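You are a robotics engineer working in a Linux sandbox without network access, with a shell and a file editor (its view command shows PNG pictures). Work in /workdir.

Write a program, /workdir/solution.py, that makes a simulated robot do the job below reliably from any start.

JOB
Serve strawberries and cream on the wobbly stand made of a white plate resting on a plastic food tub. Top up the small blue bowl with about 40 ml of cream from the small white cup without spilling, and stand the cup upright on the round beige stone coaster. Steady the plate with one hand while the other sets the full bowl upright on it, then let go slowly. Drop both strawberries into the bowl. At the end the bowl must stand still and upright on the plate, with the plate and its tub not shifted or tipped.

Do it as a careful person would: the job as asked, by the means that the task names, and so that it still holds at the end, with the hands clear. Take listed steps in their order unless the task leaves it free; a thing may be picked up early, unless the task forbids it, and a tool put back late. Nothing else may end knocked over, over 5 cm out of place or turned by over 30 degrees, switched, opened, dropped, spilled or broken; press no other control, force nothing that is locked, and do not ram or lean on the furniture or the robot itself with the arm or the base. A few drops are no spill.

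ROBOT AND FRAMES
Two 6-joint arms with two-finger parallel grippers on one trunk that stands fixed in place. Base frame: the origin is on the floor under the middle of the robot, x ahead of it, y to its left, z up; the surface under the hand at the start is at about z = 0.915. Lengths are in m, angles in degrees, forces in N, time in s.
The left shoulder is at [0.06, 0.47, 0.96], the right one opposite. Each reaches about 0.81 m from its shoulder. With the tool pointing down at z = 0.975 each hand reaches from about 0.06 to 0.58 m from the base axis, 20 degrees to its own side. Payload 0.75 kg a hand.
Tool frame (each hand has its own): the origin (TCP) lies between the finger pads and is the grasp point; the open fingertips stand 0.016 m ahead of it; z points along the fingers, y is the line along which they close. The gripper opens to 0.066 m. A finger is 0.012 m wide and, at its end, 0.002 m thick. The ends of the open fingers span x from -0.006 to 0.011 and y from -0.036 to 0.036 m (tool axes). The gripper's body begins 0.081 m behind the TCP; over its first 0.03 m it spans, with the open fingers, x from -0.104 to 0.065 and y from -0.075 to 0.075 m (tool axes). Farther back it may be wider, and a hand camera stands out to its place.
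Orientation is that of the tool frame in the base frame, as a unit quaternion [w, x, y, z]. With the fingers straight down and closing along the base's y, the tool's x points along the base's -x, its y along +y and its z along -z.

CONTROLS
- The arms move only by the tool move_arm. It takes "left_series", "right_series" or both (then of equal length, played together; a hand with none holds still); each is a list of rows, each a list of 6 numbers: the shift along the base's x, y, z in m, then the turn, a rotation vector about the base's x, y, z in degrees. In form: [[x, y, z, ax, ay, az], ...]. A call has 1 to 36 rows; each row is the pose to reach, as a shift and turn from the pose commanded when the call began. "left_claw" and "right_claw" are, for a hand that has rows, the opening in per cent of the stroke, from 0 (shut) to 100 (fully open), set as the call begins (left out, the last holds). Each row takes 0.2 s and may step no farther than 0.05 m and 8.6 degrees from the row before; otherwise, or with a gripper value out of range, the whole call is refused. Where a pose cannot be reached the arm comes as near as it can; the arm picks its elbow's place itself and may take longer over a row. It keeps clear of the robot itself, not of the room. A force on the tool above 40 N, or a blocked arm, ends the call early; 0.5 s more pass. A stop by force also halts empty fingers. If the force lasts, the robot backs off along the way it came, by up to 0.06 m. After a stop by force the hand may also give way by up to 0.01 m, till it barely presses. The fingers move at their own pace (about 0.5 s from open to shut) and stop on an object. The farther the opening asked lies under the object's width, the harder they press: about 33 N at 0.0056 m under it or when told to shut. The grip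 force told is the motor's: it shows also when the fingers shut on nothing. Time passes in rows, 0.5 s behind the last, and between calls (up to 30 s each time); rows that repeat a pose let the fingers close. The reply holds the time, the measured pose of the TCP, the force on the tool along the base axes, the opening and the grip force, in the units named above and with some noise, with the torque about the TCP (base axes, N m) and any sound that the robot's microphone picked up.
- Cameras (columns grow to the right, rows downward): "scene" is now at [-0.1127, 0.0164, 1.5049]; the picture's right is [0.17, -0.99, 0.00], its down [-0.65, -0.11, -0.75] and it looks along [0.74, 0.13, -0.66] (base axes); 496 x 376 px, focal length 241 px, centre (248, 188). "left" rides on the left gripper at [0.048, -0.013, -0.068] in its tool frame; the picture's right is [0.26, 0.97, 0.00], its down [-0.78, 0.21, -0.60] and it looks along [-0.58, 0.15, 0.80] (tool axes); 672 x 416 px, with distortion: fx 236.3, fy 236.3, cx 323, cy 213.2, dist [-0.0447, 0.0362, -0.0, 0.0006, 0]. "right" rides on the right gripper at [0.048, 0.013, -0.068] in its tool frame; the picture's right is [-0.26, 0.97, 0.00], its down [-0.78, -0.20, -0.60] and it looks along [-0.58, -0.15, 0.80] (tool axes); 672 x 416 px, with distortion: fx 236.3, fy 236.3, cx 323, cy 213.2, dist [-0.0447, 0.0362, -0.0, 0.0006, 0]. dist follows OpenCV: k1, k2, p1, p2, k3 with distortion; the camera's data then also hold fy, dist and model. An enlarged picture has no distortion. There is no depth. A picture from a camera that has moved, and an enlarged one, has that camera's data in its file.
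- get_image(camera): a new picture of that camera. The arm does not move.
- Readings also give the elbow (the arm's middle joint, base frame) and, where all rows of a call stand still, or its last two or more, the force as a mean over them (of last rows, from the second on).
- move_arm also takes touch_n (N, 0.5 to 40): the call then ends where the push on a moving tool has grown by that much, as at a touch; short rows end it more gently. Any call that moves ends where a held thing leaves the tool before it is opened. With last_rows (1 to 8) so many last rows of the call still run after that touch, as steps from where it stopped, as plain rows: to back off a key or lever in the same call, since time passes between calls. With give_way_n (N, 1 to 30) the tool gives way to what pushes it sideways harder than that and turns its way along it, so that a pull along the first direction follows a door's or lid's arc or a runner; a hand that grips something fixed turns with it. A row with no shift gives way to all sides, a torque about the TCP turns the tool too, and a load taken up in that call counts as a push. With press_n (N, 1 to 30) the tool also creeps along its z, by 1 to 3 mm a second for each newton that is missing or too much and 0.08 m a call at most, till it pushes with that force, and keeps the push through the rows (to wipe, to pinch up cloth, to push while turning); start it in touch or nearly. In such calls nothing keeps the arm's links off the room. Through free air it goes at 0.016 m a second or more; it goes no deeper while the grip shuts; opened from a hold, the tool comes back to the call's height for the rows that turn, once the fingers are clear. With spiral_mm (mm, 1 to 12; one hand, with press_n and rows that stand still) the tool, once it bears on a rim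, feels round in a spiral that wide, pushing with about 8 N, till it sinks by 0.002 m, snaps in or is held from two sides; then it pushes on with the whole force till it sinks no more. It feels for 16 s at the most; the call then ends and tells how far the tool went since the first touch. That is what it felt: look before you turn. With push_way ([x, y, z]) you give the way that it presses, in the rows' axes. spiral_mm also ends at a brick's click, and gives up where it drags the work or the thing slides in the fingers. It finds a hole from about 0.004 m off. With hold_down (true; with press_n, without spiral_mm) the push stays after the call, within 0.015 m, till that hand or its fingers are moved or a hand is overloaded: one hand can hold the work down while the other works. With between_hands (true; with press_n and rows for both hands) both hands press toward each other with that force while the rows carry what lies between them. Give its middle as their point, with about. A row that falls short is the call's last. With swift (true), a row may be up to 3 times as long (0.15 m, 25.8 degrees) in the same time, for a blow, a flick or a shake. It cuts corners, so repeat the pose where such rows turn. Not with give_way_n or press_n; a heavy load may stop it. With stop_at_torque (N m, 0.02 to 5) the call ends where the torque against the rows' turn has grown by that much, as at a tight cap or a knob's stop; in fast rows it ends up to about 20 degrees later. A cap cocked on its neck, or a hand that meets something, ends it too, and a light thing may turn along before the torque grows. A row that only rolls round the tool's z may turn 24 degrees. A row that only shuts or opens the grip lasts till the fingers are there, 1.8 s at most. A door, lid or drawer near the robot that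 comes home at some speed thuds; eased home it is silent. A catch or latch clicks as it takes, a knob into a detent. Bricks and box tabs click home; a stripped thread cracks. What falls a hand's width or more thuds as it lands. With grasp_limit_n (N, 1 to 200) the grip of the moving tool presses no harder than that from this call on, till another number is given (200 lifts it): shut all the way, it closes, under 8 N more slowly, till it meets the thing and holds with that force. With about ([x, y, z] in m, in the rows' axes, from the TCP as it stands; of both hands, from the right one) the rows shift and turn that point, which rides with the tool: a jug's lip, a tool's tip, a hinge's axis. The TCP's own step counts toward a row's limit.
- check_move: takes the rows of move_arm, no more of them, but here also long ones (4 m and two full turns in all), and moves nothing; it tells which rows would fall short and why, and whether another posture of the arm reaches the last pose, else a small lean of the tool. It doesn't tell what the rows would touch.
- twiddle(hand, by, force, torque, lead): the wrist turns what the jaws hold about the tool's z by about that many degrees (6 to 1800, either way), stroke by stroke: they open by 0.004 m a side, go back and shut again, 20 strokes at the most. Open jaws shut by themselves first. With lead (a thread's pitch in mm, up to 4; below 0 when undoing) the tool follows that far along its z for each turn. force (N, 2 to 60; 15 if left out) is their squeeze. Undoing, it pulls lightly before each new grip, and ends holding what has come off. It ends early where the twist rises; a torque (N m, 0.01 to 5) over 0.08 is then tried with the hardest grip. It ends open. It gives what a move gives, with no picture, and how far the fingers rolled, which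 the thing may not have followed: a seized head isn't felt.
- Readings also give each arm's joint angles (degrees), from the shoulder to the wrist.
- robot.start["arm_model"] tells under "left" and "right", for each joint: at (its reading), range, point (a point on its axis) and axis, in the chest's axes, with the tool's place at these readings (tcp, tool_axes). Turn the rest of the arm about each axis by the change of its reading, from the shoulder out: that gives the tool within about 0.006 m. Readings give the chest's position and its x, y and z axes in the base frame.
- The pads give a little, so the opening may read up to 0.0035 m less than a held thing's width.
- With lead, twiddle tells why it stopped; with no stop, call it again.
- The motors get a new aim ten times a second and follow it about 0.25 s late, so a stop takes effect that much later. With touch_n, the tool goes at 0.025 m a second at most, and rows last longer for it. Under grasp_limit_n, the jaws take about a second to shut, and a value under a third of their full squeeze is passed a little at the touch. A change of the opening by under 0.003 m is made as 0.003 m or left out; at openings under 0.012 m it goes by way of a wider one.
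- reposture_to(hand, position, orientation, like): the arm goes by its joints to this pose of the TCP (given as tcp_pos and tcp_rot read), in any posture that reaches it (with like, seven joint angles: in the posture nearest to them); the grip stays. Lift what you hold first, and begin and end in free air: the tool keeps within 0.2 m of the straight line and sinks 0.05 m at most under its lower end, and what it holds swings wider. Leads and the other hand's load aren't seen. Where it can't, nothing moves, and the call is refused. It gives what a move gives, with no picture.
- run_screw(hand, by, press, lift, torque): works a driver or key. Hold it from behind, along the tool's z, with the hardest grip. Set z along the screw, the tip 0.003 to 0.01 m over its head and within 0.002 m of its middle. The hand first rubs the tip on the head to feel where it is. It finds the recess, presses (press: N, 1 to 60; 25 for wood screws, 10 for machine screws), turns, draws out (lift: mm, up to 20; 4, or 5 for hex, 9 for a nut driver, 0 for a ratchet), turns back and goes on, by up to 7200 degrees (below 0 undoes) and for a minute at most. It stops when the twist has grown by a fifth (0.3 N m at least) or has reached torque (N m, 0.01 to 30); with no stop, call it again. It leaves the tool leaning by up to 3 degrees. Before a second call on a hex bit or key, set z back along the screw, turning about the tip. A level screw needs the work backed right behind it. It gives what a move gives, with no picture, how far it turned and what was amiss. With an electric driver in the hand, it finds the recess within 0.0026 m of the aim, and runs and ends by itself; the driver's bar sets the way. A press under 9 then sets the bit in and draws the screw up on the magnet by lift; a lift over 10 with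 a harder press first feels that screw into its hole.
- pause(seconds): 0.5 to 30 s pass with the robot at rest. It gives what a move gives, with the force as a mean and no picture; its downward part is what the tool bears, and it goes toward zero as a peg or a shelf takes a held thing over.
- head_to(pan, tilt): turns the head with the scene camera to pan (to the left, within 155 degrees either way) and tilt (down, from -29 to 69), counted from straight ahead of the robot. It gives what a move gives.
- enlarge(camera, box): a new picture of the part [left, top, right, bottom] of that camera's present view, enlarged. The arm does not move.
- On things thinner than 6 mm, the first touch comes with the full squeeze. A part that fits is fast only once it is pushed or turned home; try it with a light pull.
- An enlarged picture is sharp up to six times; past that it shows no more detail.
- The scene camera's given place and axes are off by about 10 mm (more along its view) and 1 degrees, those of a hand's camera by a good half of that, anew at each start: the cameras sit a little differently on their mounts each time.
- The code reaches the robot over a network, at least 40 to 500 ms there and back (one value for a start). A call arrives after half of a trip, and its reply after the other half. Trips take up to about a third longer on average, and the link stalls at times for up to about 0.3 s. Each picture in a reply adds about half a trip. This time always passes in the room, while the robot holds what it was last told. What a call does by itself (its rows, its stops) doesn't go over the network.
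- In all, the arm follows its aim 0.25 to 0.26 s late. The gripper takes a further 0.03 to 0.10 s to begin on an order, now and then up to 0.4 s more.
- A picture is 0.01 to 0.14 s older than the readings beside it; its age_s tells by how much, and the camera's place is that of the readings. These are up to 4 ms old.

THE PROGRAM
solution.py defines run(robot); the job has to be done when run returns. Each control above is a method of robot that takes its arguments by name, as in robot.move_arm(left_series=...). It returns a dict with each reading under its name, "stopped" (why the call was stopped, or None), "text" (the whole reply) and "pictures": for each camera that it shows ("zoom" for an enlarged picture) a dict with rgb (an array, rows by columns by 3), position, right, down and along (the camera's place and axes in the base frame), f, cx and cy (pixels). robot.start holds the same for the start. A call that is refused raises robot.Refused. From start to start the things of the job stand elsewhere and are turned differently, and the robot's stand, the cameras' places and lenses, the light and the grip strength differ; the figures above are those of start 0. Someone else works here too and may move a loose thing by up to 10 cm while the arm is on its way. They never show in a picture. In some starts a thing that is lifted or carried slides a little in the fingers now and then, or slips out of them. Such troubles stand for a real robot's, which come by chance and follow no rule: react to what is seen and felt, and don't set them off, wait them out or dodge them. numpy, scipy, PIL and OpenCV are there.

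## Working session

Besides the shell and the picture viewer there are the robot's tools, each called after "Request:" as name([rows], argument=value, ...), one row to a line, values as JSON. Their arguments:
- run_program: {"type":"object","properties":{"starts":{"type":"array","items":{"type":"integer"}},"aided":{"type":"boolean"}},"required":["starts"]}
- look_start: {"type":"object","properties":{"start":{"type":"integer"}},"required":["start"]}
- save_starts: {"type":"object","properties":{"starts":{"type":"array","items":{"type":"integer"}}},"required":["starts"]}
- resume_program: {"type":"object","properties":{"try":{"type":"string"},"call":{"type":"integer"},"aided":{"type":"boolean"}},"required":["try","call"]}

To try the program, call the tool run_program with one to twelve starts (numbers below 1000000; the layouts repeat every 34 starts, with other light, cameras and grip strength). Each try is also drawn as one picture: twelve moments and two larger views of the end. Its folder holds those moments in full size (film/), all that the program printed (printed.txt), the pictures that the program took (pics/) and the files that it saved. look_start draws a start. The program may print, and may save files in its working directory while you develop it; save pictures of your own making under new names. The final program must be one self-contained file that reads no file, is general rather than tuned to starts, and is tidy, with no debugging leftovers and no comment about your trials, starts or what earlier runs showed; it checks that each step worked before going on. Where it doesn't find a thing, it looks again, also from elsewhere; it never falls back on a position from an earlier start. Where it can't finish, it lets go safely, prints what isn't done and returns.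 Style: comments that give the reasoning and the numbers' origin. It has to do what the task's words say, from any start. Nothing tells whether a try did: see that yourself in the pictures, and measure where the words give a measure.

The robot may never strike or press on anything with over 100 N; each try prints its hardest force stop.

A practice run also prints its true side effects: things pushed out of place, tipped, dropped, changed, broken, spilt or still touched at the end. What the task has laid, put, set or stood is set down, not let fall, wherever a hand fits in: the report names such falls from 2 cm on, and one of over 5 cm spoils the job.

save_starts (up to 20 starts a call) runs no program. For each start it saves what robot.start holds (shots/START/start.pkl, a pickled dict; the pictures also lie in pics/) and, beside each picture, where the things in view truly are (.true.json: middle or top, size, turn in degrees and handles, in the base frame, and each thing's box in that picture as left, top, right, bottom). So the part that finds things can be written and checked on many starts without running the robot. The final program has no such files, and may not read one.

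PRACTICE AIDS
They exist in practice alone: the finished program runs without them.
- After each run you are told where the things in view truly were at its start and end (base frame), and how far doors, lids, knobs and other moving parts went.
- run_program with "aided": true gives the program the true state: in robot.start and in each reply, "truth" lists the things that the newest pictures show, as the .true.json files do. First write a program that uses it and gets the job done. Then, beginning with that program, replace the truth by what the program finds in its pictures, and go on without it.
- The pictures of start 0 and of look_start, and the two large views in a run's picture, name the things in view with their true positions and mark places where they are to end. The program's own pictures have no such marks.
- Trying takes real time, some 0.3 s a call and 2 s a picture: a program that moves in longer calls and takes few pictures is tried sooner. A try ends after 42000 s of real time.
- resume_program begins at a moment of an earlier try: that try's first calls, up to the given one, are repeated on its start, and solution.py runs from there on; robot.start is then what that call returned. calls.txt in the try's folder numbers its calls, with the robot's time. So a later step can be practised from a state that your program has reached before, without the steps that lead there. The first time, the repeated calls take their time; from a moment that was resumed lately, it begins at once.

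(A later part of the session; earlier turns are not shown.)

Request:
run_program(starts=[0,6,5,33,30,2,17,25], aided=true)

```text
start 0: the program ran to its end; ended at 358 s after 206 calls; force stops 0; side effects: none; picture: runs/016_start0/film.png
truly, at the start (base frame, m): toothpick cup middle [0.597, -0.238, 0.94], turned 39.0 degrees; meal bowl middle [0.44, -0.226, 0.945], turned -167.0 degrees; sandstone coaster middle [0.57, -0.12, 0.918], turned 90.0 degrees; side plate middle [0.41, 0.01, 0.988], turned 90.0 degrees; hulled strawberry middle [0.37, 0.37, 0.933], turned 90.0 degrees; hulled strawberry middle [0.4, 0.25, 0.933], turned 90.0 degrees; television power button middle [0.41, -0.294, 1.005], slid to -0.0 (shut 0.0, open 0.002); food tub middle [0.41, 0.01, 0.945], turned 90.0 degrees; wrapped straw middle [0.57, 0.19, 0.918], turned 82.0 degrees
truly, at the end (base frame, m): toothpick cup middle [0.574, -0.119, 0.947], turned 84.0 degrees; meal bowl middle [0.415, 0.015, 1.013], turned -96.0 degrees; sandstone coaster middle [0.57, -0.12, 0.918], turned 90.0 degrees; side plate middle [0.41, 0.01, 0.988], turned 90.0 degrees; hulled strawberry middle [0.432, 0.004, 1.012], turned 18.0 degrees; hulled strawberry middle [0.404, 0.029, 1.017], turned 84.0 degrees; television middle [0.41, -0.585, 1.093], turned 90.0 degrees; television plug middle [0.305, -0.673, 0.994], turned -180.0 degrees; television cord middle [0.336, -0.541, 0.933]; bread roll middle [0.448, 0.58, 0.962]; crossword book middle [0.45, 0.585, 0.921], turned 78.0 degrees; coupon book middle [0.455, 0.615, 0.937], turned 74.0 degrees; television power button middle [0.41, -0.294, 1.005], slid to -0.0 (shut 0.0, open 0.002)
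truly, parts that move: television power button slides from 0 (shut) to 2 (open) mm: -0 at the start, -0 to -0 on the way, -0 at the end; island linen top drawer slides from 0 (shut) to 400 (open) mm: 0 at the start, 0 to 0 on the way, 0 at the end; island pan drawer slides from 0 (shut) to 400 (open) mm: 0 at the start, 0 to 0 on the way, 0 at the end
Poured 41 ml of cream.
The strawberries and cream are served.

start 6: the program ran to its end; ended at 515 s after 361 calls; force stops 0; side effects: none; picture: runs/016_start6/film.png
truly, at the start (base frame, m): toothpick cup middle [0.604, -0.42, 0.94], turned 16.0 degrees; meal bowl middle [0.451, -0.335, 0.945], turned -102.0 degrees; sandstone coaster middle [0.67, -0.32, 0.918], turned 90.0 degrees; side plate middle [0.51, -0.19, 0.988], turned 90.0 degrees; hulled strawberry middle [0.47, 0.17, 0.933], turned 90.0 degrees; hulled strawberry middle [0.5, 0.05, 0.933], turned 90.0 degrees; bread roll middle [0.548, 0.38, 0.962]; coupon book middle [0.555, 0.415, 0.937], turned 74.0 degrees; crossword book middle [0.55, 0.385, 0.921], turned 78.0 degrees; food tub middle [0.51, -0.19, 0.945], turned 90.0 degrees
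truly, at the end (base frame, m): toothpick cup middle [0.672, -0.32, 0.947], turned 78.0 degrees; meal bowl middle [0.508, -0.187, 1.013], turned -86.0 degrees; sandstone coaster middle [0.67, -0.32, 0.918], turned 90.0 degrees; side plate middle [0.51, -0.189, 0.988], turned 91.0 degrees; hulled strawberry middle [0.494, -0.175, 1.017], turned 38.0 degrees; hulled strawberry middle [0.52, -0.203, 1.017], turned 27.0 degrees; television cord middle [0.436, -0.741, 0.933]; television middle [0.51, -0.785, 1.093], turned 90.0 degrees; bread roll middle [0.548, 0.38, 0.962]; coupon book middle [0.555, 0.415, 0.937], turned 74.0 degrees; crossword book middle [0.55, 0.385, 0.921], turned 78.0 degrees
truly, parts that move: television power button slides from 0 (shut) to 2 (open) mm: -0 at the start, -0 to -0 on the way, -0 at the end; island linen top drawer slides from 0 (shut) to 400 (open) mm: 0 at the start, 0 to 0 on the way, 0 at the end; island pan drawer slides from 0 (shut) to 400 (open) mm: 0 at the start, 0 to 0 on the way, 0 at the end
Poured 41 ml of cream.
Trouble: the right camera does not show the bowl where it was.
Trouble: the right camera does not show the bowl where it was.
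Trouble: the right camera does not show the bowl where it was.
The strawberries and cream are served.

start 5: the program ran to its end; ended at 407 s after 223 calls; force stops 0; side effects: none; picture: runs/016_start5/film.png
truly, at the start (base frame, m): toothpick cup middle [0.718, -0.394, 0.94], turned -7.0 degrees; meal bowl middle [0.547, -0.28, 0.945], turned 118.0 degrees; sandstone coaster middle [0.67, -0.22, 0.918], turned 90.0 degrees; side plate middle [0.51, -0.09, 0.988], turned 90.0 degrees; hulled strawberry middle [0.47, 0.27, 0.933], turned 90.0 degrees; hulled strawberry middle [0.5, 0.15, 0.933], turned 90.0 degrees; television plug middle [0.405, -0.774, 0.994], turned -180.0 degrees; television middle [0.51, -0.685, 1.093], turned 90.0 degrees; bread roll middle [0.548, 0.48, 0.962]; television cord middle [0.436, -0.642, 0.933]; coupon book middle [0.555, 0.515, 0.937], turned 74.0 degrees; crossword book middle [0.55, 0.485, 0.921], turned 78.0 degrees
truly, at the end (base frame, m): toothpick cup middle [0.685, -0.221, 0.947], turned 38.0 degrees; meal bowl middle [0.513, -0.087, 1.013], turned 146.0 degrees; sandstone coaster middle [0.67, -0.22, 0.918], turned 90.0 degrees; side plate middle [0.51, -0.089, 0.988], turned 90.0 degrees; hulled strawberry middle [0.521, -0.106, 1.016], turned 87.0 degrees; hulled strawberry middle [0.503, -0.07, 1.016], turned 49.0 degrees; television cord middle [0.436, -0.642, 0.933]; television middle [0.51, -0.685, 1.093], turned 90.0 degrees; television plug middle [0.405, -0.774, 0.994], turned -180.0 degrees; bread roll middle [0.548, 0.48, 0.962]; coupon book middle [0.555, 0.515, 0.937], turned 74.0 degrees; crossword book middle [0.55, 0.485, 0.921], turned 78.0 degrees
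truly, parts that move: television power button slides from 0 (shut) to 2 (open) mm: -0 at the start, -0 to -0 on the way, -0 at the end; island linen top drawer slides from 0 (shut) to 400 (open) mm: 0 at the start, 0 to 0 on the way, 0 at the end; island pan drawer slides from 0 (shut) to 400 (open) mm: 0 at the start, 0 to 0 on the way, 0 at the end
Poured 39 ml of cream.
The strawberries and cream are served.

start 33: the program ran to its end; ended at 362 s after 204 calls; force stops 0; side effects: none; picture: runs/016_start33/film.png
truly, at the start (base frame, m): toothpick cup middle [0.608, -0.373, 0.94], turned -32.0 degrees; meal bowl middle [0.413, -0.18, 0.945], turned 74.0 degrees; sandstone coaster middle [0.57, -0.17, 0.918], turned 90.0 degrees; side plate middle [0.41, -0.04, 0.988], turned 90.0 degrees; hulled strawberry middle [0.37, 0.32, 0.933], turned 90.0 degrees; hulled strawberry middle [0.4, 0.2, 0.933], turned 90.0 degrees; bread roll middle [0.448, 0.53, 0.962]; coupon book middle [0.455, 0.565, 0.937], turned 74.0 degrees; crossword book middle [0.45, 0.535, 0.921], turned 78.0 degrees; lid middle [0.41, -0.04, 0.973], turned 90.0 degrees; food tub middle [0.41, -0.04, 0.945], turned 90.0 degrees
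truly, at the end (base frame, m): toothpick cup middle [0.584, -0.168, 0.947], turned 44.0 degrees; meal bowl middle [0.409, -0.038, 1.013], turned 81.0 degrees; sandstone coaster middle [0.57, -0.17, 0.918], turned 90.0 degrees; side plate middle [0.41, -0.038, 0.988], turned 90.0 degrees; hulled strawberry middle [0.426, -0.035, 1.017], turned 17.0 degrees; hulled strawberry middle [0.393, -0.028, 1.017], turned 72.0 degrees; television middle [0.41, -0.635, 1.093], turned 90.0 degrees; television cord middle [0.336, -0.592, 0.933]; television plug middle [0.305, -0.724, 0.994], turned -180.0 degrees; bread roll middle [0.448, 0.53, 0.962]; coupon book middle [0.455, 0.565, 0.937], turned 74.0 degrees; crossword book middle [0.45, 0.535, 0.921], turned 78.0 degrees
truly, parts that move: television power button slides from 0 (shut) to 2 (open) mm: -0 at the start, -0 to -0 on the way, -0 at the end; island linen top drawer slides from 0 (shut) to 400 (open) mm: 0 at the start, 0 to 0 on the way, 0 at the end; remote power button slides from 0 (shut) to 2 (open) mm: -0 at the start, -0 to -0 on the way, -0 at the end; island pan drawer slides from 0 (shut) to 400 (open) mm: 0 at the start, 0 to 0 on the way, 0 at the end
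Poured 42 ml of cream.
The strawberries and cream are served.

start 30: the program ran to its end; ended at 424 s after 251 calls; force stops 0; side effects: spilled 6 ml or g; something was spilt; picture: runs/016_start30/film.png
truly, at the start (base frame, m): toothpick cup middle [0.559, -0.332, 0.94], turned 3.0 degrees; meal bowl middle [0.426, -0.222, 0.945], turned 166.0 degrees; sandstone coaster middle [0.57, -0.12, 0.918], turned 90.0 degrees; side plate middle [0.41, 0.01, 0.988], turned 90.0 degrees; hulled strawberry middle [0.37, 0.37, 0.933], turned 90.0 degrees; hulled strawberry middle [0.4, 0.25, 0.933], turned 90.0 degrees; television plug middle [0.305, -0.674, 0.994], turned -180.0 degrees; television middle [0.412, -0.585, 1.093], turned 90.0 degrees; bread roll middle [0.448, 0.58, 0.962]; television cord middle [0.337, -0.542, 0.933]; crossword book middle [0.45, 0.585, 0.921], turned 78.0 degrees; coupon book middle [0.455, 0.615, 0.937], turned 74.0 degrees; soda maker middle [0.472, -0.99, 1.12], turned 90.0 degrees
truly, at the end (base frame, m): toothpick cup middle [0.574, -0.12, 0.947], turned 83.0 degrees; meal bowl middle [0.412, 0.012, 1.013], turned -89.0 degrees; sandstone coaster middle [0.57, -0.12, 0.918], turned 90.0 degrees; side plate middle [0.411, 0.01, 0.988], turned 90.0 degrees; hulled strawberry middle [0.422, -0.004, 1.01], turned 8.0 degrees; hulled strawberry middle [0.399, 0.025, 1.015], turned 67.0 degrees; television middle [0.412, -0.585, 1.093], turned 90.0 degrees; television plug middle [0.305, -0.674, 0.994], turned -180.0 degrees; television cord middle [0.337, -0.542, 0.933]; bread roll middle [0.448, 0.58, 0.962]; crossword book middle [0.45, 0.585, 0.921], turned 78.0 degrees; coupon book middle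 [0.455, 0.615, 0.937], turned 74.0 degrees
truly, parts that move: television power button slides from 0 (shut) to 2 (open) mm: -0 at the start, -0 to -0 on the way, -0 at the end; island linen top drawer slides from 0 (shut) to 400 (open) mm: 0 at the start, 0 to 0 on the way, 0 at the end; island pan drawer slides from 0 (shut) to 400 (open) mm: 0 at the start, 0 to 0 on the way, 0 at the end
Poured 40 ml of cream.
Trouble: the right arm stopped: stopped in row 10 (right hand): the held thing left the tool; the commanded pose is now the measured one.
Trouble: the bowl is not in the hand.
The strawberries and cream are served.

start 2: the program ran to its end; ended at 361 s after 214 calls; force stops 0; side effects: none; picture: runs/016_start2/film.png
truly, at the start (base frame, m): toothpick cup middle [0.585, -0.354, 0.94], turned 4.0 degrees; meal bowl middle [0.429, -0.225, 0.945], turned 5.0 degrees; sandstone coaster middle [0.57, -0.17, 0.918], turned 90.0 degrees; side plate middle [0.41, -0.04, 0.988], turned 90.0 degrees; hulled strawberry middle [0.37, 0.32, 0.933], turned 90.0 degrees; hulled strawberry middle [0.4, 0.2, 0.933], turned 90.0 degrees; television plug middle [0.305, -0.724, 0.994], turned -180.0 degrees; television middle [0.411, -0.635, 1.093], turned 90.0 degrees; bread roll middle [0.448, 0.53, 0.962]; coupon book middle [0.455, 0.565, 0.937], turned 74.0 degrees; crossword book middle [0.45, 0.535, 0.921], turned 78.0 degrees; television cord middle [0.336, -0.592, 0.933]; soda maker middle [0.472, -1.04, 1.12], turned 90.0 degrees
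truly, at the end (base frame, m): toothpick cup middle [0.583, -0.169, 0.947], turned 64.0 degrees; meal bowl middle [0.411, -0.038, 1.013], turned 20.0 degrees; sandstone coaster middle [0.57, -0.17, 0.918], turned 90.0 degrees; side plate middle [0.41, -0.039, 0.988], turned 90.0 degrees; hulled strawberry middle [0.429, -0.034, 1.017], turned 111.0 degrees; hulled strawberry middle [0.394, -0.032, 1.017], turned 93.0 degrees; television middle [0.411, -0.635, 1.093], turned 90.0 degrees; television cord middle [0.336, -0.592, 0.933]; television plug middle [0.305, -0.724, 0.994], turned -180.0 degrees; bread roll middle [0.448, 0.53, 0.962]; coupon book middle [0.455, 0.565, 0.937], turned 74.0 degrees; crossword book middle [0.45, 0.535, 0.921], turned 78.0 degrees
truly, parts that move: television power button slides from 0 (shut) to 2 (open) mm: -0 at the start, -0 to -0 on the way, -0 at the end; island linen top drawer slides from 0 (shut) to 400 (open) mm: 0 at the start, 0 to 0 on the way, 0 at the end; island pan drawer slides from 0 (shut) to 400 (open) mm: 0 at the start, 0 to 0 on the way, 0 at the end
Poured 41 ml of cream.
The strawberries and cream are served.

start 17: the program ran to its end; ended at 392 s after 207 calls; force stops 0; side effects: none; picture: runs/016_start17/film.png
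truly, at the start (base frame, m): toothpick cup middle [0.628, -0.326, 0.94], turned 0.0 degrees; meal bowl middle [0.514, -0.252, 0.945], turned 36.0 degrees; sandstone coaster middle [0.67, -0.22, 0.918], turned 90.0 degrees; side plate middle [0.51, -0.09, 0.988], turned 90.0 degrees; hulled strawberry middle [0.47, 0.27, 0.933], turned 90.0 degrees; hulled strawberry middle [0.5, 0.15, 0.933], turned 90.0 degrees; television plug middle [0.405, -0.774, 0.994], turned -180.0 degrees; television middle [0.51, -0.685, 1.093], turned 90.0 degrees; bread roll middle [0.548, 0.48, 0.962]; television cord middle [0.436, -0.642, 0.933]; coupon book middle [0.555, 0.515, 0.937], turned 74.0 degrees; crossword book middle [0.55, 0.485, 0.921], turned 78.0 degrees
truly, at the end (base frame, m): toothpick cup middle [0.674, -0.219, 0.947], turned 76.0 degrees; meal bowl middle [0.512, -0.086, 1.013], turned 51.0 degrees; sandstone coaster middle [0.67, -0.22, 0.918], turned 90.0 degrees; side plate middle [0.51, -0.089, 0.988], turned 90.0 degrees; hulled strawberry middle [0.523, -0.103, 1.012], turned 24.0 degrees; hulled strawberry middle [0.501, -0.072, 1.017], turned 39.0 degrees; television cord middle [0.436, -0.642, 0.933]; television middle [0.51, -0.685, 1.093], turned 90.0 degrees; bread roll middle [0.548, 0.48, 0.962]; coupon book middle [0.555, 0.515, 0.937], turned 74.0 degrees; crossword book middle [0.55, 0.485, 0.921], turned 78.0 degrees
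truly, parts that move: television power button slides from 0 (shut) to 2 (open) mm: -0 at the start, -0 to -0 on the way, -0 at the end; island linen top drawer slides from 0 (shut) to 400 (open) mm: 0 at the start, 0 to 0 on the way, 0 at the end; island pan drawer slides from 0 (shut) to 400 (open) mm: 0 at the start, 0 to 0 on the way, 0 at the end
Poured 41 ml of cream.
The strawberries and cream are served.

start 25: the program ran to its end; ended at 429 s after 248 calls; force stops 0; side effects: none; picture: runs/016_start25/film.png
truly, at the start (base frame, m): toothpick cup middle [0.597, -0.433, 0.94], turned -36.0 degrees; meal bowl middle [0.297, -0.18, 0.945], turned 88.0 degrees; sandstone coaster middle [0.57, -0.22, 0.918], turned 90.0 degrees; side plate middle [0.41, -0.09, 0.988], turned 90.0 degrees; hulled strawberry middle [0.37, 0.27, 0.933], turned 90.0 degrees; hulled strawberry middle [0.4, 0.15, 0.933], turned 90.0 degrees; television middle [0.408, -0.687, 1.093], turned 90.0 degrees; television plug middle [0.305, -0.773, 0.994], turned -180.0 degrees; bread roll middle [0.448, 0.48, 0.962]; television cord middle [0.335, -0.642, 0.933]; coupon book middle [0.455, 0.515, 0.937], turned 74.0 degrees; crossword book middle [0.45, 0.485, 0.921], turned 78.0 degrees
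truly, at the end (base frame, m): toothpick cup middle [0.577, -0.229, 0.947], turned 40.0 degrees; meal bowl middle [0.353, 0.076, 0.945], turned 89.0 degrees; sandstone coaster middle [0.57, -0.22, 0.918], turned 90.0 degrees; side plate middle [0.409, -0.09, 0.988], turned 90.0 degrees; hulled strawberry middle [0.37, 0.27, 0.933], turned 90.0 degrees; hulled strawberry middle [0.4, 0.15, 0.933], turned 90.0 degrees; television middle [0.408, -0.687, 1.093], turned 90.0 degrees; television cord middle [0.335, -0.642, 0.933]; television plug middle [0.305, -0.773, 0.994], turned -180.0 degrees; bread roll middle [0.448, 0.48, 0.962]; coupon book middle [0.455, 0.515, 0.937], turned 74.0 degrees; crossword book middle [0.45, 0.485, 0.921], turned 78.0 degrees
truly, parts that move: television power button slides from 0 (shut) to 2 (open) mm: -0 at the start, -0 to -0 on the way, -0 at the end; island linen top drawer slides from 0 (shut) to 400 (open) mm: 0 at the start, 0 to 0 on the way, 0 at the end; remote power button slides from 0 (shut) to 2 (open) mm: -0 at the start, -0 to -0 on the way, -0 at the end; island pan drawer slides from 0 (shut) to 400 (open) mm: 0 at the start, 0 to 0 on the way, 0 at the end
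Poured 39 ml of cream.
Trouble: the right camera does not show the plate where it was.
Trouble: the right camera does not show the plate where it was.
Trouble: the right camera does not show the plate where it was.
Trouble: the right camera does not show the plate where it was.
Trouble: the right camera does not show the plate where it was.
Trouble: the right camera does not show the plate where it was.
Not done: setting the bowl on the plate, dropping the first strawberry in, dropping the second strawberry in, checking the result.
```

```bash
cd /workdir; for s in 0 6 5 33 30 2 17 25; do echo "--- $s"; grep "force \|TROUBLE\|SOUND\|STOPPED\|real time" runs/016_start$s/log.txt | cut -c1-150 | head -24; done
```

```text
--- 0
[   0.8 c1]       force l 23 [  8.6 -14.8  15.2] q [ 23.5  32.5 124.6]
[  46.8 c37]       force r 18 [-14.4 -11.3  -0.3] q [27.2 80.4 60.2]
[  51.9 c41]       force r 24 [18.5 14.5 -2.4] q [29.9 79.8 57.6]
[  55.5 c44]       force r 20 [14.6 14.  -1.1] q [29.6 79.6 57.6]
[  89.1 c61]       force r 18 [12.6 12.7  3.1] q [ 4.4 96.6 65.4]
[ 125.5 c82]       force r 22 [17.8 12.1 -3.7] q [24.2 88.1 22.4]
[ 149.1 c88]       force l 18 [ -8.3  13.  -10.1] q [ 7.9 63.1 99.3]
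[ 161.9 c98]       force l 26 [-24.5   8.5  -3.4] q [ 45.2  52.8 100.5]
[ 166.3 c102]       force l 27 [25.  -8.6 -3.5] q [46.6 58.  96.9]
[ 169.7 c105]       force l 27 [25.2 -9.9 -3.6] q [45.9 60.4 93.9]
[ 180.5 c114]       force l 22 [-20.8   8.4   0.7] q [45.9 60.2 93.7]
[ 207.9 c133]       force r 20 [-11.2 -14.5  -6.8] q [13.5 92.3 61.1]
[ 218.8 c136]       force r 25 [-11.6 -16.8 -15.1] q [10.6 68.1 74.9]
[ 224.6 c137]       force r 32 [-15.5 -23.7 -15.3] q [27.8 49.6 73.9]
[ 227.5 c141]       force r 27 [15.1 22.   5.2] q [27.7 55.6 68.6]
[ 232.2 c146]       force r 31 [17.8 25.   4.8] q [27.2 58.5 65.6]
[ 233.8 c147]       force r 27 [14.5 22.9  4.5] q [26.8 59.8 64.6]
[ 236.8 c149]       force r 27 [11.2 20.2 13.7] q [26.4 61.2 62.7]
[ 241.7 c152]       force r 24 [12.7 19.5  6.5] q [26.3 61.5 62.2]
[ 246.9 c154]       force r 20 [11.1 16.8  1.9] q [22.6 62.6 63.9]
[ 269.8 c161]       force l 20 [-19.1   4.9   0.1] q [47.4 55.5 99. ]
[ 303.6 c175]       force l 23 [-13.1  17.3  -9. ] q [19.4 65.3 57.2]
[ 311.6 c181]       force l 21 [-12.3  15.1  -8.8] q [17.8 68.2 55.2]
[ 339.3 c194]       force l 19 [-10.4  14.4  -5.6] q [18.5 66.9 56. ]
--- 6
[  51.6 c48]       force r 22 [20.3  8.5 -0.6] q [25.6 74.1 66. ]
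[  94.0 c65]       force r 22 [-21.4  -4.2  -3.8] q [32.  63.1 46.5]
[ 101.3 c74]       force r 24 [23.2  5.9  0.5] q [32.5 69.7 38.9]
[ 116.5 c83]       force r 23 [22.3  5.8 -2. ] q [28.6 73.8 37.5]
[ 119.1 c84]       force r 20 [19.7  3.7 -0.2] q [20.3 80.4 38.8]
[ 135.1 c88]       force l 23 [-11.8  17.  -10.2] q [18.8 59.8 71.5]
[ 137.4 c93]       force l 19 [ 10.1 -13.9   9. ] q [18.8 60.  71.2]
[ 153.5 c102]       force l 19 [ 12.7 -12.6  -6.6] q [31.5 84.4 21.9]
[ 159.0 c107]       force l 19 [-10.3  15.9   4.1] q [40.2 70.8 18.8]
[ 161.4 c109]       force l 24 [ 13.9 -17.9  -7.7] q [40.2 70.8 19. ]
[ 164.3 c112]       force l 19 [-11.5  14.3   3.7] q [40.2 70.8 18.8]
[ 169.9 c117]       force l 24 [ 13.5 -18.4  -7.3] q [40.4 70.6 18.9]
[ 203.8 c137]       force r 22 [-17.   -9.  -11.6] q [13.6 72.2 64.6]
[ 216.6 c150]       force r 21 [19.   8.8  3.4] q [13.  81.5 56.2]
[ 247.2 c163]       force l 22 [ 11.9 -16.8  -8.1] q [31.9 83.9 22.3]
[ 308.3 c213]       force l 34 [ 20.  -27.5   3.9] q [40.4 50.5 69.9]
[ 311.5 c215]       force l 32 [ 18.8 -25.3   3.1] q [40.7 53.6 66.5]
[ 319.6 c219]       force l 32 [ 19.8 -24.6   3.9] q [37.9 53.7 69.4]
[ 327.0 c221]       force l 19 [15.3 -8.5  8.2] q [ 0.5 72.9 87.7]
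[ 345.7 c230]       force r 18 [-11.  -14.6  -1.4] q [30.9 66.7 55.1]
[ 346.9 c231]       force r 22 [-14.3 -16.5  -4.3] q [31.1 66.2 55.1]
[ 349.7 c234]       force r 23 [13.3 18.8  0.6] q [31.  66.2 55.9]
[ 362.2 c240]       force r 23 [12.7 18.6  1.3] q [25.4 67.8 60. ]
[ 372.2 c244] TROUBLE in sight the right camera does not show the bowl where it was
--- 5
[  29.5 c26]       force r 25 [-16.1 -11.5 -14.7] q [ 16.4  50.8 102.4]
[  40.9 c32]       force r 24 [-22.2  -9.3  -3.7] q [40.1 53.5 65.9]
[  52.6 c41]       force r 31 [28.9 10.9 -0.3] q [46.4 49.9 63.5]
[  57.2 c44]       force r 27 [-26.4  -6.    0. ] q [50.5 45.3 62.3]
[  65.4 c49]       force r 22 [20.5  5.7 -3.5] q [50.6 37.5 67.6]
[  98.0 c65]       force r 18 [15.5  9.4  2. ] q [ 7.4 94.7 50.2]
[ 144.6 c88]       force r 22 [20.1  9.8 -2. ] q [34.3 72.  28.6]
[ 251.3 c148]       force r 24 [-15.7 -15.1 -10.9] q [23.2 58.1 68. ]
[ 258.1 c153]       force r 27 [19.6 18.7  4.4] q [24.1 62.3 63.9]
[ 260.8 c155]       force r 27 [18.7 18.2  5.1] q [23.6 62.8 63.9]
[ 300.9 c173]       force l 18 [ 13.2 -11.3  -5.2] q [22.4 99.9 36.8]
[ 335.1 c188]       force l 19 [-13.1  10.5  -8.9] q [ 7.5 71.  51.2]
[ 339.9 c189]       force l 29 [-17.5  22.   -8.7] q [38.5 44.8 35.6]
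[ 342.4 c191]       force l 32 [ 21.  -24.3   4.5] q [37.  52.5 28.1]
[ 346.2 c194]       force l 18 [ 11.8 -13.3   4.8] q [35.9 58.6 22.5]
[ 348.8 c195]       force l 22 [-13.8  16.2  -6. ] q [36.1 50.6 30.8]
[ 379.1 c209]       force l 22 [-13.8  13.1 -11.1] q [12.  63.  52.9]
[ 383.5 c210]       force l 27 [-17.   19.7  -6.5] q [37.3 47.2 33.5]
[ 386.0 c212]       force l 32 [ 20.9 -23.2   4.2] q [36.6 53.2 27.7]
[ 389.7 c215]       force l 29 [ 19.4 -21.3   2.4] q [36.  58.8 22.2]
[ 393.6 c217]       force l 27 [-16.6  19.8  -8.4] q [36.2 49.8 31.1]
[ 400.0 c219]       force l 19 [15.5 -6.2  8.6] q [-0.6 75.6 65.9]
[ 405.1 c223] real time 1594 cpu 33
--- 33
[  70.6 c49]       force r 20 [13.3 14.1  3.2] q [12.6 83.  71.4]
[ 154.2 c88]       force l 30 [-13.5  20.3 -16.9] q [ 18.5  47.8 103.7]
[ 174.0 c103]       force l 23 [-19.4  11.4   1.1] q [40.3 69.4 82.2]
[ 177.7 c106]       force l 24 [-20.7  12.4   0.9] q [41.3 69.1 79.3]
[ 224.0 c135]       force r 21 [10.8 17.3  4.2] q [18.3 70.8 60.5]
[ 229.2 c140]       force r 20 [10.7 16.9  1.8] q [18.  74.6 56.9]
[ 230.7 c141]       force r 23 [13.6 18.7  2.2] q [17.9 75.4 56.1]
[ 240.4 c147]       force r 19 [ 9.6 15.5  4.4] q [17.8 76.2 54.5]
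[ 266.5 c155]       force l 20 [17.  -9.5 -5.6] q [40.3 69.3 84.2]
[ 305.4 c173]       force l 32 [-15.   25.2 -13.7] q [29.4 49.  62.8]
[ 310.0 c177]       force l 29 [ 15.7 -23.3   7. ] q [26.2 62.9 50.9]
[ 313.8 c179]       force l 30 [-15.1  22.8 -11.8] q [27.4 52.5 59.9]
[ 320.7 c182]       force l 18 [ 13.8 -11.2   4. ] q [ -3.2 103.7  59.7]
[ 342.2 c192]       force l 25 [-11.7  20.1  -9.1] q [28.2 51.7 61. ]
[ 344.6 c194]       force l 31 [ 15.5 -25.7   8.1] q [27.4 57.1 56.2]
[ 350.6 c198]       force l 28 [-14.6  21.5 -11.2] q [27.9 51.7 60.6]
[ 356.4 c200]       force l 22 [16.3 -8.4 11.9] q [-1.4 75.1 80.5]
[ 361.1 c204] real time 1445 cpu 33
--- 30
[  35.3 c31]       force r 22 [-10.4 -14.7 -12.5] q [13.2 55.9 94.6]
[  45.4 c37]       force r 22 [15.9 14.5 -1.5] q [41.5 58.2 98.2]
[  83.3 c58]       force r 19 [11.7 15.2  2. ] q [ 9.8 90.9 78.8]
[  95.1 c61]       force r 19 [-13.5 -11.8  -6.2] q [14.5 79.1 60.3]
[ 107.9 c70]       force r 20 [-15.  -13.3  -2. ] q [30.5 75.4 35.7]
[ 113.2 c75]       force r 20 [-14.1 -14.5  -0.9] q [31.6 77.4 33.1]
[ 125.3 c82]       force r 19 [14.5 12.2 -3.3] q [27.2 82.1 32.5]
[ 149.0 c88]       force l 21 [ -9.2  14.7 -11. ] q [ 6.3 65.3 98.2]
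[ 157.5 c93]       force l 29 [-27.5   7.5  -4.5] q [ 44.   45.6 103.2]
[ 163.4 c99]       force l 27 [25.7 -7.7 -1.4] q [44.4 54.2 99.4]
[ 167.9 c103]       force l 24 [23.3 -6.7 -2.9] q [45.4 60.  95.5]
[ 171.4 c106]       force l 28 [25.9 -8.8 -3.7] q [45.3 61.5 92.8]
[ 208.8 c132] STOPPED stopped in row 10 (right hand): the held thing left the tool; the commanded pose is now the measured one
[ 209.6 c133] TROUBLE in line the right arm stopped: stopped in row 10 (right hand): the held thing left the tool; the commanded pose is now the measu
[ 231.2 c143]       force r 19 [-11.4 -13.8  -5.7] q [28.  50.2 75.8]
[ 231.2 c145] TROUBLE in check_load the bowl is not in the hand
[ 233.1 c146]       force r 24 [13.6 17.7  9.2] q [28.  50.9 75.3]
[ 275.0 c177]       force r 22 [-10.5 -15.7 -11.8] q [15.5 69.9 84.9]
[ 284.0 c180]       force r 25 [-11.8 -15.7 -14.8] q [11.8 62.3 79.1]
[ 296.0 c188]       force r 31 [19.4 23.4  4.4] q [30.3 54.  77.4]
[ 331.1 c202]       force l 23 [-22.5   5.8   0.3] q [46.1 58.3 97.2]
[ 370.4 c221]       force l 25 [ 15.4 -18.2   5.9] q [17.4 72.5 50.9]
[ 376.1 c225]       force l 23 [-12.4  16.3  -9.9] q [17.3 68.3 54.7]
[ 405.7 c239]       force l 23 [-13.2  16.5  -9.5] q [17.9 66.9 56.3]
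--- 2
[  35.0 c32]       force r 23 [-11.7 -13.4 -15.1] q [ 7.  64.9 93. ]
[  65.7 c50]       force r 24 [16.7 15.9  4.7] q [15.4 75.3 78.5]
[  98.8 c65]       force r 21 [-15.2 -11.5  -9.2] q [10.7 80.7 54.2]
[ 125.1 c84]       force r 20 [15.5 12.3 -3.4] q [27.  81.7 43.8]
[ 172.3 c109]       force l 19 [-15.6  10.    1.6] q [41.7 67.5 80.8]
[ 174.8 c111]       force l 23 [ 20.4 -10.8  -4. ] q [42.1 67.5 81. ]
[ 180.9 c116]       force l 19 [-16.3   9.6   1.2] q [41.9 67.5 81. ]
[ 220.1 c139]       force r 24 [-11.4 -18.3 -11.4] q [19.5 64.3 67.6]
[ 228.6 c148]       force r 26 [13.  21.7  3.7] q [19.7 72.6 59.8]
[ 239.8 c154]       force r 20 [11.6 15.8  2.5] q [15.7 73.6 61.3]
[ 301.2 c180]       force l 27 [-12.8  21.3 -10.7] q [30.2 47.1 65.2]
[ 309.3 c186]       force l 22 [-11.   16.3  -8.8] q [28.  51.5 61.8]
[ 341.4 c202]       force l 27 [-13.7  20.9 -10.3] q [29.6 48.7 63.2]
[ 349.8 c208]       force l 26 [-13.7  19.8  -9.3] q [28.1 51.1 62. ]
[ 360.0 c214] real time 1464 cpu 32
--- 17
[  30.9 c27]       force r 22 [-12.7 -12.9 -13. ] q [ 11.4  58.5 100.1]
[  42.6 c33]       force r 25 [-21.1 -12.2  -4.3] q [42.1 42.7 92.1]
[  58.9 c45]       force r 26 [-21.9 -10.6  -8.1] q [44.5 42.9 86.3]
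[  94.9 c61]       force r 19 [16.6  9.   3.6] q [ 8.9 89.  61.6]
[ 106.3 c64]       force r 20 [-15.9  -8.3  -8.7] q [11.9 75.1 55.1]
[ 117.5 c71]       force r 32 [29.5 11.   2.3] q [40.9 52.8 48.3]
[ 121.6 c75]       force r 18 [16.1  7.5  3.7] q [40.9 54.3 46.6]
[ 138.7 c84]       force r 27 [25.   9.6  0.5] q [36.7 59.3 45.5]
[ 160.1 c90]       force l 26 [-13.9  17.7 -12.5] q [25.5 44.6 90.2]
[ 190.8 c110]       force l 21 [ 16.2 -12.1  -4.6] q [31.7 86.2 38.4]
[ 198.1 c115]       force l 20 [ 15.6 -12.1  -4.9] q [31.9 86.1 38.4]
[ 238.1 c137]       force r 25 [-14.9 -16.7 -10.7] q [25.9 53.5 69.8]
[ 243.6 c141]       force r 28 [18.9 19.7  5.3] q [25.6 59.  65.5]
[ 251.9 c147]       force r 28 [19.3 19.1  4.6] q [26.  61.7 62.6]
[ 255.5 c149]       force r 21 [ 9.4 10.5 16.2] q [25.9 62.1 61.8]
[ 319.5 c173]       force l 20 [-12.5  12.1 -10.2] q [ 8.5 68.3 46.1]
[ 324.7 c174]       force l 24 [-11.4  20.5  -3.3] q [39.5 48.7 27.2]
[ 367.9 c194]       force l 28 [-17.   21.1  -5.7] q [39.7 43.  33.2]
[ 378.6 c201]       force l 31 [-18.8  23.   -9.4] q [39.6 43.7 33.2]
[ 390.6 c207] real time 1533 cpu 32
--- 25
[  37.8 c32]       force r 21 [-13.   -9.7 -12.8] q [ 6.4 68.9 89.9]
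[  58.4 c45]       force r 22 [20.4  7.8 -1.3] q [36.8 70.9 78.3]
[  71.9 c51]       force r 18 [14.2 10.8  2.4] q [11.9 82.1 72.9]
[ 165.2 c91]       force l 19 [-8.7 14.3 -9.7] q [11.  66.5 82.4]
[ 174.2 c97]       force l 19 [-17.    8.6  -2.1] q [43.6 45.9 88.9]
[ 187.4 c108]       force l 23 [-18.6  12.9   0.7] q [48.6 55.8 78.3]
[ 234.7 c135]       force r 21 [-10.5 -14.8 -10.2] q [ 8.9 78.8 60.2]
[ 238.0 c141] TROUBLE in sight the right camera does not show the plate where it was
[ 259.9 c154]       force r 21 [13.1 16.2  4.4] q [ 9.  83.5 55.3]
[ 259.9 c156] TROUBLE in sight the right camera does not show the plate where it was
[ 269.8 c159]       force r 24 [-16.9  -7.  -14.9] q [ 5.4 72.  72. ]
[ 283.4 c172] TROUBLE in sight the right camera does not show the plate where it was
[ 286.4 c174]       force r 19 [ -6.5 -11.5 -13.1] q [18.5 65.2 72.1]
[ 293.6 c175]       force r 24 [-15.1 -11.1 -14.6] q [10.2 65.7 73.2]
[ 305.5 c187] TROUBLE in sight the right camera does not show the plate where it was
[ 315.5 c190]       force r 20 [-13.1  -7.7 -12.6] q [ 5.2 73.1 70. ]
[ 332.1 c204] TROUBLE in sight the right camera does not show the plate where it was
[ 351.6 c213]       force r 19 [ -9.5 -14.7  -8.4] q [11.3 76.4 61.7]
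[ 356.1 c220] TROUBLE in sight the right camera does not show the plate where it was
[ 382.0 c228]       force r 24 [-11.3 -17.4 -12.9] q [10.6 76.3 62.2]
[ 392.0 c230]       force r 19 [ -6.7 -16.9  -5.1] q [32.9 55.5 60.9]
[ 394.5 c232]       force r 26 [ 9.2 24.4  2.4] q [32.9 59.7 56. ]
[ 397.2 c234]       force r 23 [ -8.1 -19.5  -8.5] q [32.9 60.8 55.4]
[ 398.5 c235]       force r 29 [-10.4 -24.5 -10.5] q [32.9 59.7 56.3]
```

```bash
cd /workdir && grep -v "pick merit\|review_\| error \|truth lid" runs/016_start30/log.txt | sed -n '/== take_bowl/,/set_down right plate/p' | cut -c1-170 | head -100
```

```text
[ 183.4 c115] == take_bowl (real 814)
[ 183.4 c115] == approach right bowl     (real 815)
[ 184.7 c116]     grip r 0.0240 -> 0.024 0.1 tcp [ 175.3 -530.6 1140.9]
[ 192.2 c117]     travel r to [ 361.5 -178.7 1042.1] [-5. 59.] q [ 54.   5.  92. -28.  68.  52.] miss [0.7 1.5 0.6] learnt [[0.0, -0.0], [0.1, -0.1]]
[ 192.2 c121]   f049 sight_bowl sup 0.96 seen 0.92 score 0.31/0.31 chi 0 d [-0.9  0.7  0.2] [ 0.1 -0.  -0.1  0.5  0.3 -0.2]
[ 195.3 c122]     line r to [ 376.9 -180.2 1016.4] [-5. 59.] miss [ 0.6  0.9 -0.1] [ 0.2 -0.3 -0. ]
[ 195.3 c123]   f050 sight_bowl sup 0.95 seen 0.87 score 0.28/0.28 chi 0 d [ 1.1 -0.1  0.3] [-0.1  0.  -0.1  0.4  0.2 -0.2]
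[ 197.4 c124]     line r to [ 389.6 -181.4  994.9] [-5. 59.] miss [-0.6 -0.1  0.6] [ 0.  -0.2 -0.1]
[ 197.4 c125]   f051 sight_bowl sup 0.90 seen 0.85 score 0.25/0.24 chi 0 d [ 0.5  0.2 -0.1] [-0.   0.  -0.1  0.1  0.1 -0. ]
[ 199.5 c126]     line r to [ 402.4 -182.6  973.5] [-5. 59.] miss [ 0.6 -0.7 -0.1] [-0.2  0.   0. ]
[ 201.3 c127]     grip r 0.0000 -> 0.0053 32.5 tcp [ 403.3 -183.3  973.2]
[ 201.3 c128]   f052 check_load sup 0.98 seen 0.67 score 0.25/0.24 chi 1 d [ 0.3 -1.2  0. ] [-0.6 -0.1  0.3]
[ 201.3 c128]     load 0.0053 [ 31.4 -33.4  54.9] foot [ 409.1 -225.   914.6] axis [-0.1 -0. ]
[ 203.6 c129]       truth meal bowl [ 424. -222.  948.] tilt 1
[ 203.6 c129]     line r to [ 403.3 -183.3  981.2] [-6. 59.] miss [-1.7 -0.4 -5.6] [-0.4  0.6  0. ]
[ 205.4 c130]       truth meal bowl [ 426. -221.  954.] tilt 1
[ 205.4 c130]       truth food tub [411.  10. 945.] tilt 0
[ 205.4 c130]     line r to [ 403.3 -183.3  981.2] [-6. 59.] miss [ 0.5  0.4 -0.1] [-0.2  0.3 -0.1]
[ 205.4 c131]   f053 check_load sup 0.98 seen 0.67 score 0.25/0.22 chi 1 d [ 0.2 -1.3  0. ] [-0.6 -0.   0.4]
[ 205.4 c131]     load 0.0053 [ 31.4 -33.4  54.9] foot [ 408.8 -224.8  922.6] axis [0.3 0.3]
[ 208.8 c132]       truth meal bowl [ 410. -188.  945.] tilt 0
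[ 208.8 c132] STOPPED stopped in row 10 (right hand): the held thing left the tool; the commanded pose is now the measured one
[ 209.6 c133] TROUBLE in line the right arm stopped: stopped in row 10 (right hand): the held thing left the tool; the commanded pose is now the measured one
[ 209.6 c133] == take_stock (real 969)
[ 209.6 c134]   f054 check_load sup 0.62 seen 1.00 score 0.16/0.08 chi 248 d [-28.4  10.5 -47.8] [-18.8   9.5   9.3]
[ 209.6 c134]     load 0.0 [ 31.4 -33.4  54.9] foot [ 409.3 -225.   981.7] axis [-0.3 -0.2]
[ 212.7 c135]       truth side plate [411.  10. 988.] tilt 0
[ 212.7 c135]     line r to [ 403.3 -183.3 1087.7] [-6. 59.] miss [-0.6  0.7  0.8] [-0.  -0.   0.1]
[ 212.7 c135] == stand_aside right plate  (real 986)
[ 219.0 c136]     travel r to [ 252.7 -182.7 1088.5] [ 9. 59.] q [ 68. -11. 102. -27.  74.  47.] miss [-0.  -0.4  2.3] learnt [[-0.2, 0.1], [0.1, -0.1]]
[ 219.0 c137]   f055 locate_plate sup 0.97 seen 0.97 score 0.36/0.36 chi 0 d [0.8 0.4 0. ] 
[ 219.0 c137]     located plate True [396.1   8.9 978. ] vs truth [-14.9  -1.1]
[ 219.0 c138]   f056 locate_coast sup 0.89 seen 0.76 score 0.23/0.23 chi 0 d [ 0.6 -0.1  0.4] 
[ 219.0 c138]     located coaster True [ 556.2 -125.   915. ] vs truth [-13.8  -5. ]
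[ 219.0 c139]   f057 locate_cup sup 0.96 seen 1.00 score 0.37/0.37 chi 3 d [ 0.2 -0.1  3.4] 
[ 219.0 c139]     located cup True [ 558.5 -125.2  922. ] vs truth [-15.5  -5.2]
[ 219.0 c140]   f058 locate_straw sup 0.89 seen 1.00 score 0.34/0.34 chi 0 d [ 0.2  0.2 -0.8] 
[ 219.0 c140]     located strawberry True [366.2 373.1 915. ] vs truth [-3.8  3.1]
[ 219.0 c141]   f059 locate_straw sup 0.89 seen 1.00 score 0.35/0.34 chi 0 d [ 0.1  0.1 -1. ] 
[ 219.0 c141]     located strawberry True [394.3 251.4 915. ] vs truth [-5.7  1.4]
[ 219.0 c141] == serve_bowl (real 1027)
[ 219.0 c141] == take_bowl (real 1027)
[ 219.0 c141] == set_down right plate   (real 1027)
[ 244.7 c156] == take_bowl (real 1170)
[ 244.7 c156] == approach right bowl     (real 1170)
[ 248.0 c157]     grip r 0.0240 -> 0.024 0.0 tcp [ 175.6 -527.6 1138.7]
[ 255.1 c158]     travel r to [ 353.1 -138.4 1042.1] [-13.  59.] q [ 59.  12.  82. -30.  77.  62.] miss [-2.3  1.6 -0.7] learnt [[-0.2, 0.3], [0.1, -0.1]]
[ 255.1 c162]   f070 seek_coast sup 0.13 seen 1.00 score 0.02/0.00 chi 1 d [27.8  1.2  0. ] 
[ 255.1 c165]   f073 sight_bowl sup 0.90 seen 0.92 score 0.30/0.23 chi 0 d [-0.4  0.1 -0.1] [ 0.1  0.   0.  -0.5 -0.2  0.2]
[ 259.1 c166]     line r to [ 368.1 -141.8 1016.4] [-13.  59.] miss [-0.8  1.  -1.2] [-0.2  0.2  0.2]
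[ 259.1 c167]   f074 sight_bowl sup 0.95 seen 0.87 score 0.28/0.28 chi 0 d [ 0.  -0.4  0.1] [-0.1  0.1 -0.1  0.2 -0.  -0.2]
[ 261.3 c168]     line r to [ 380.6 -144.7  994.9] [-13.  59.] miss [-1.2  1.  -0.1] [0.1 0.  0.4]
[ 261.3 c169]   f075 sight_bowl sup 0.94 seen 0.84 score 0.27/0.27 chi 0 d [0.3 0.3 0.2] [-0.  -0.   0.   0.1  0.1  0. ]
[ 263.4 c170]     line r to [ 393.1 -147.6  973.5] [-13.  59.] miss [ 0.9 -0.1 -0.3] [ 0.3  0.2 -0. ]
[ 265.2 c171]       truth meal bowl [ 410. -187.  946.] tilt 1
[ 265.2 c171]     grip r 0.0000 -> 0.005 32.2 tcp [ 393.3 -148.2  972.9]
[ 265.2 c172]   f076 check_load sup 0.92 seen 0.65 score 0.22/0.20 chi 1 d [-0.1 -1.4  1.4] [-0.8 -0.3  0.4]
[ 265.2 c172]     load 0.005 [ 30.5 -33.9  55. ] foot [ 394.4 -190.3  914.5] axis [-0. -0.]
[ 267.5 c173]       truth meal bowl [ 408. -187.  949.] tilt 2
[ 267.5 c173]     line r to [ 393.3 -148.2  980.9] [-13.  59.] miss [-1.7  0.1 -5.4] [-0.2  0.7 -0.2]
[ 269.1 c174]       truth meal bowl [ 409. -188.  953.] tilt 2
[ 269.1 c174]     line r to [ 393.3 -148.2  980.9] [-13.  59.] miss [-0.8 -0.8 -2.1] [-0.4  0.3  0.1]
[ 269.1 c175]   f077 check_load sup 0.93 seen 0.65 score 0.23/0.21 chi 2 d [-0.2 -1.6  0.9] [-1.4 -0.2  0.6]
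[ 269.1 c175]     load 0.005 [ 30.5 -33.9  55. ] foot [ 393.4 -191.4  920.9] axis [0.3 0.4]
[ 270.6 c176]       truth meal bowl [ 410. -188.  957.] tilt 2
[ 270.6 c176]     line r to [ 393.3 -148.2  982.9] [-13.  59.] miss [ 0.2 -0.2  0.2] [-0.1 -0.1  0.2]
[ 275.0 c177]       truth meal bowl [ 410. -186. 1060.] tilt 2
[ 275.0 c177]       force r 22 [-10.5 -15.7 -11.8] q [15.5 69.9 84.9]
[ 275.0 c177]     line r to [ 393.3 -148.2 1087.4] [-13.  59.] miss [-1.4  0.8 -0.3] [-0.1  0.1  0.1]
[ 275.0 c178]       truth meal bowl [ 410. -186. 1061.] tilt 2
[ 275.0 c178]   f078 check_load sup 0.98 seen 0.65 score 0.23/0.18 chi 2 d [-0.3 -1.7  0.5] [-1.8  0.   0.9]
[ 275.0 c178]     load 0.0047 [ 30.2 -34.1  53.4] foot [ 392.6 -189.7 1030.5] axis [0.  2.1]
[ 275.0 c178] == set_down right plate   (real 1300)
```

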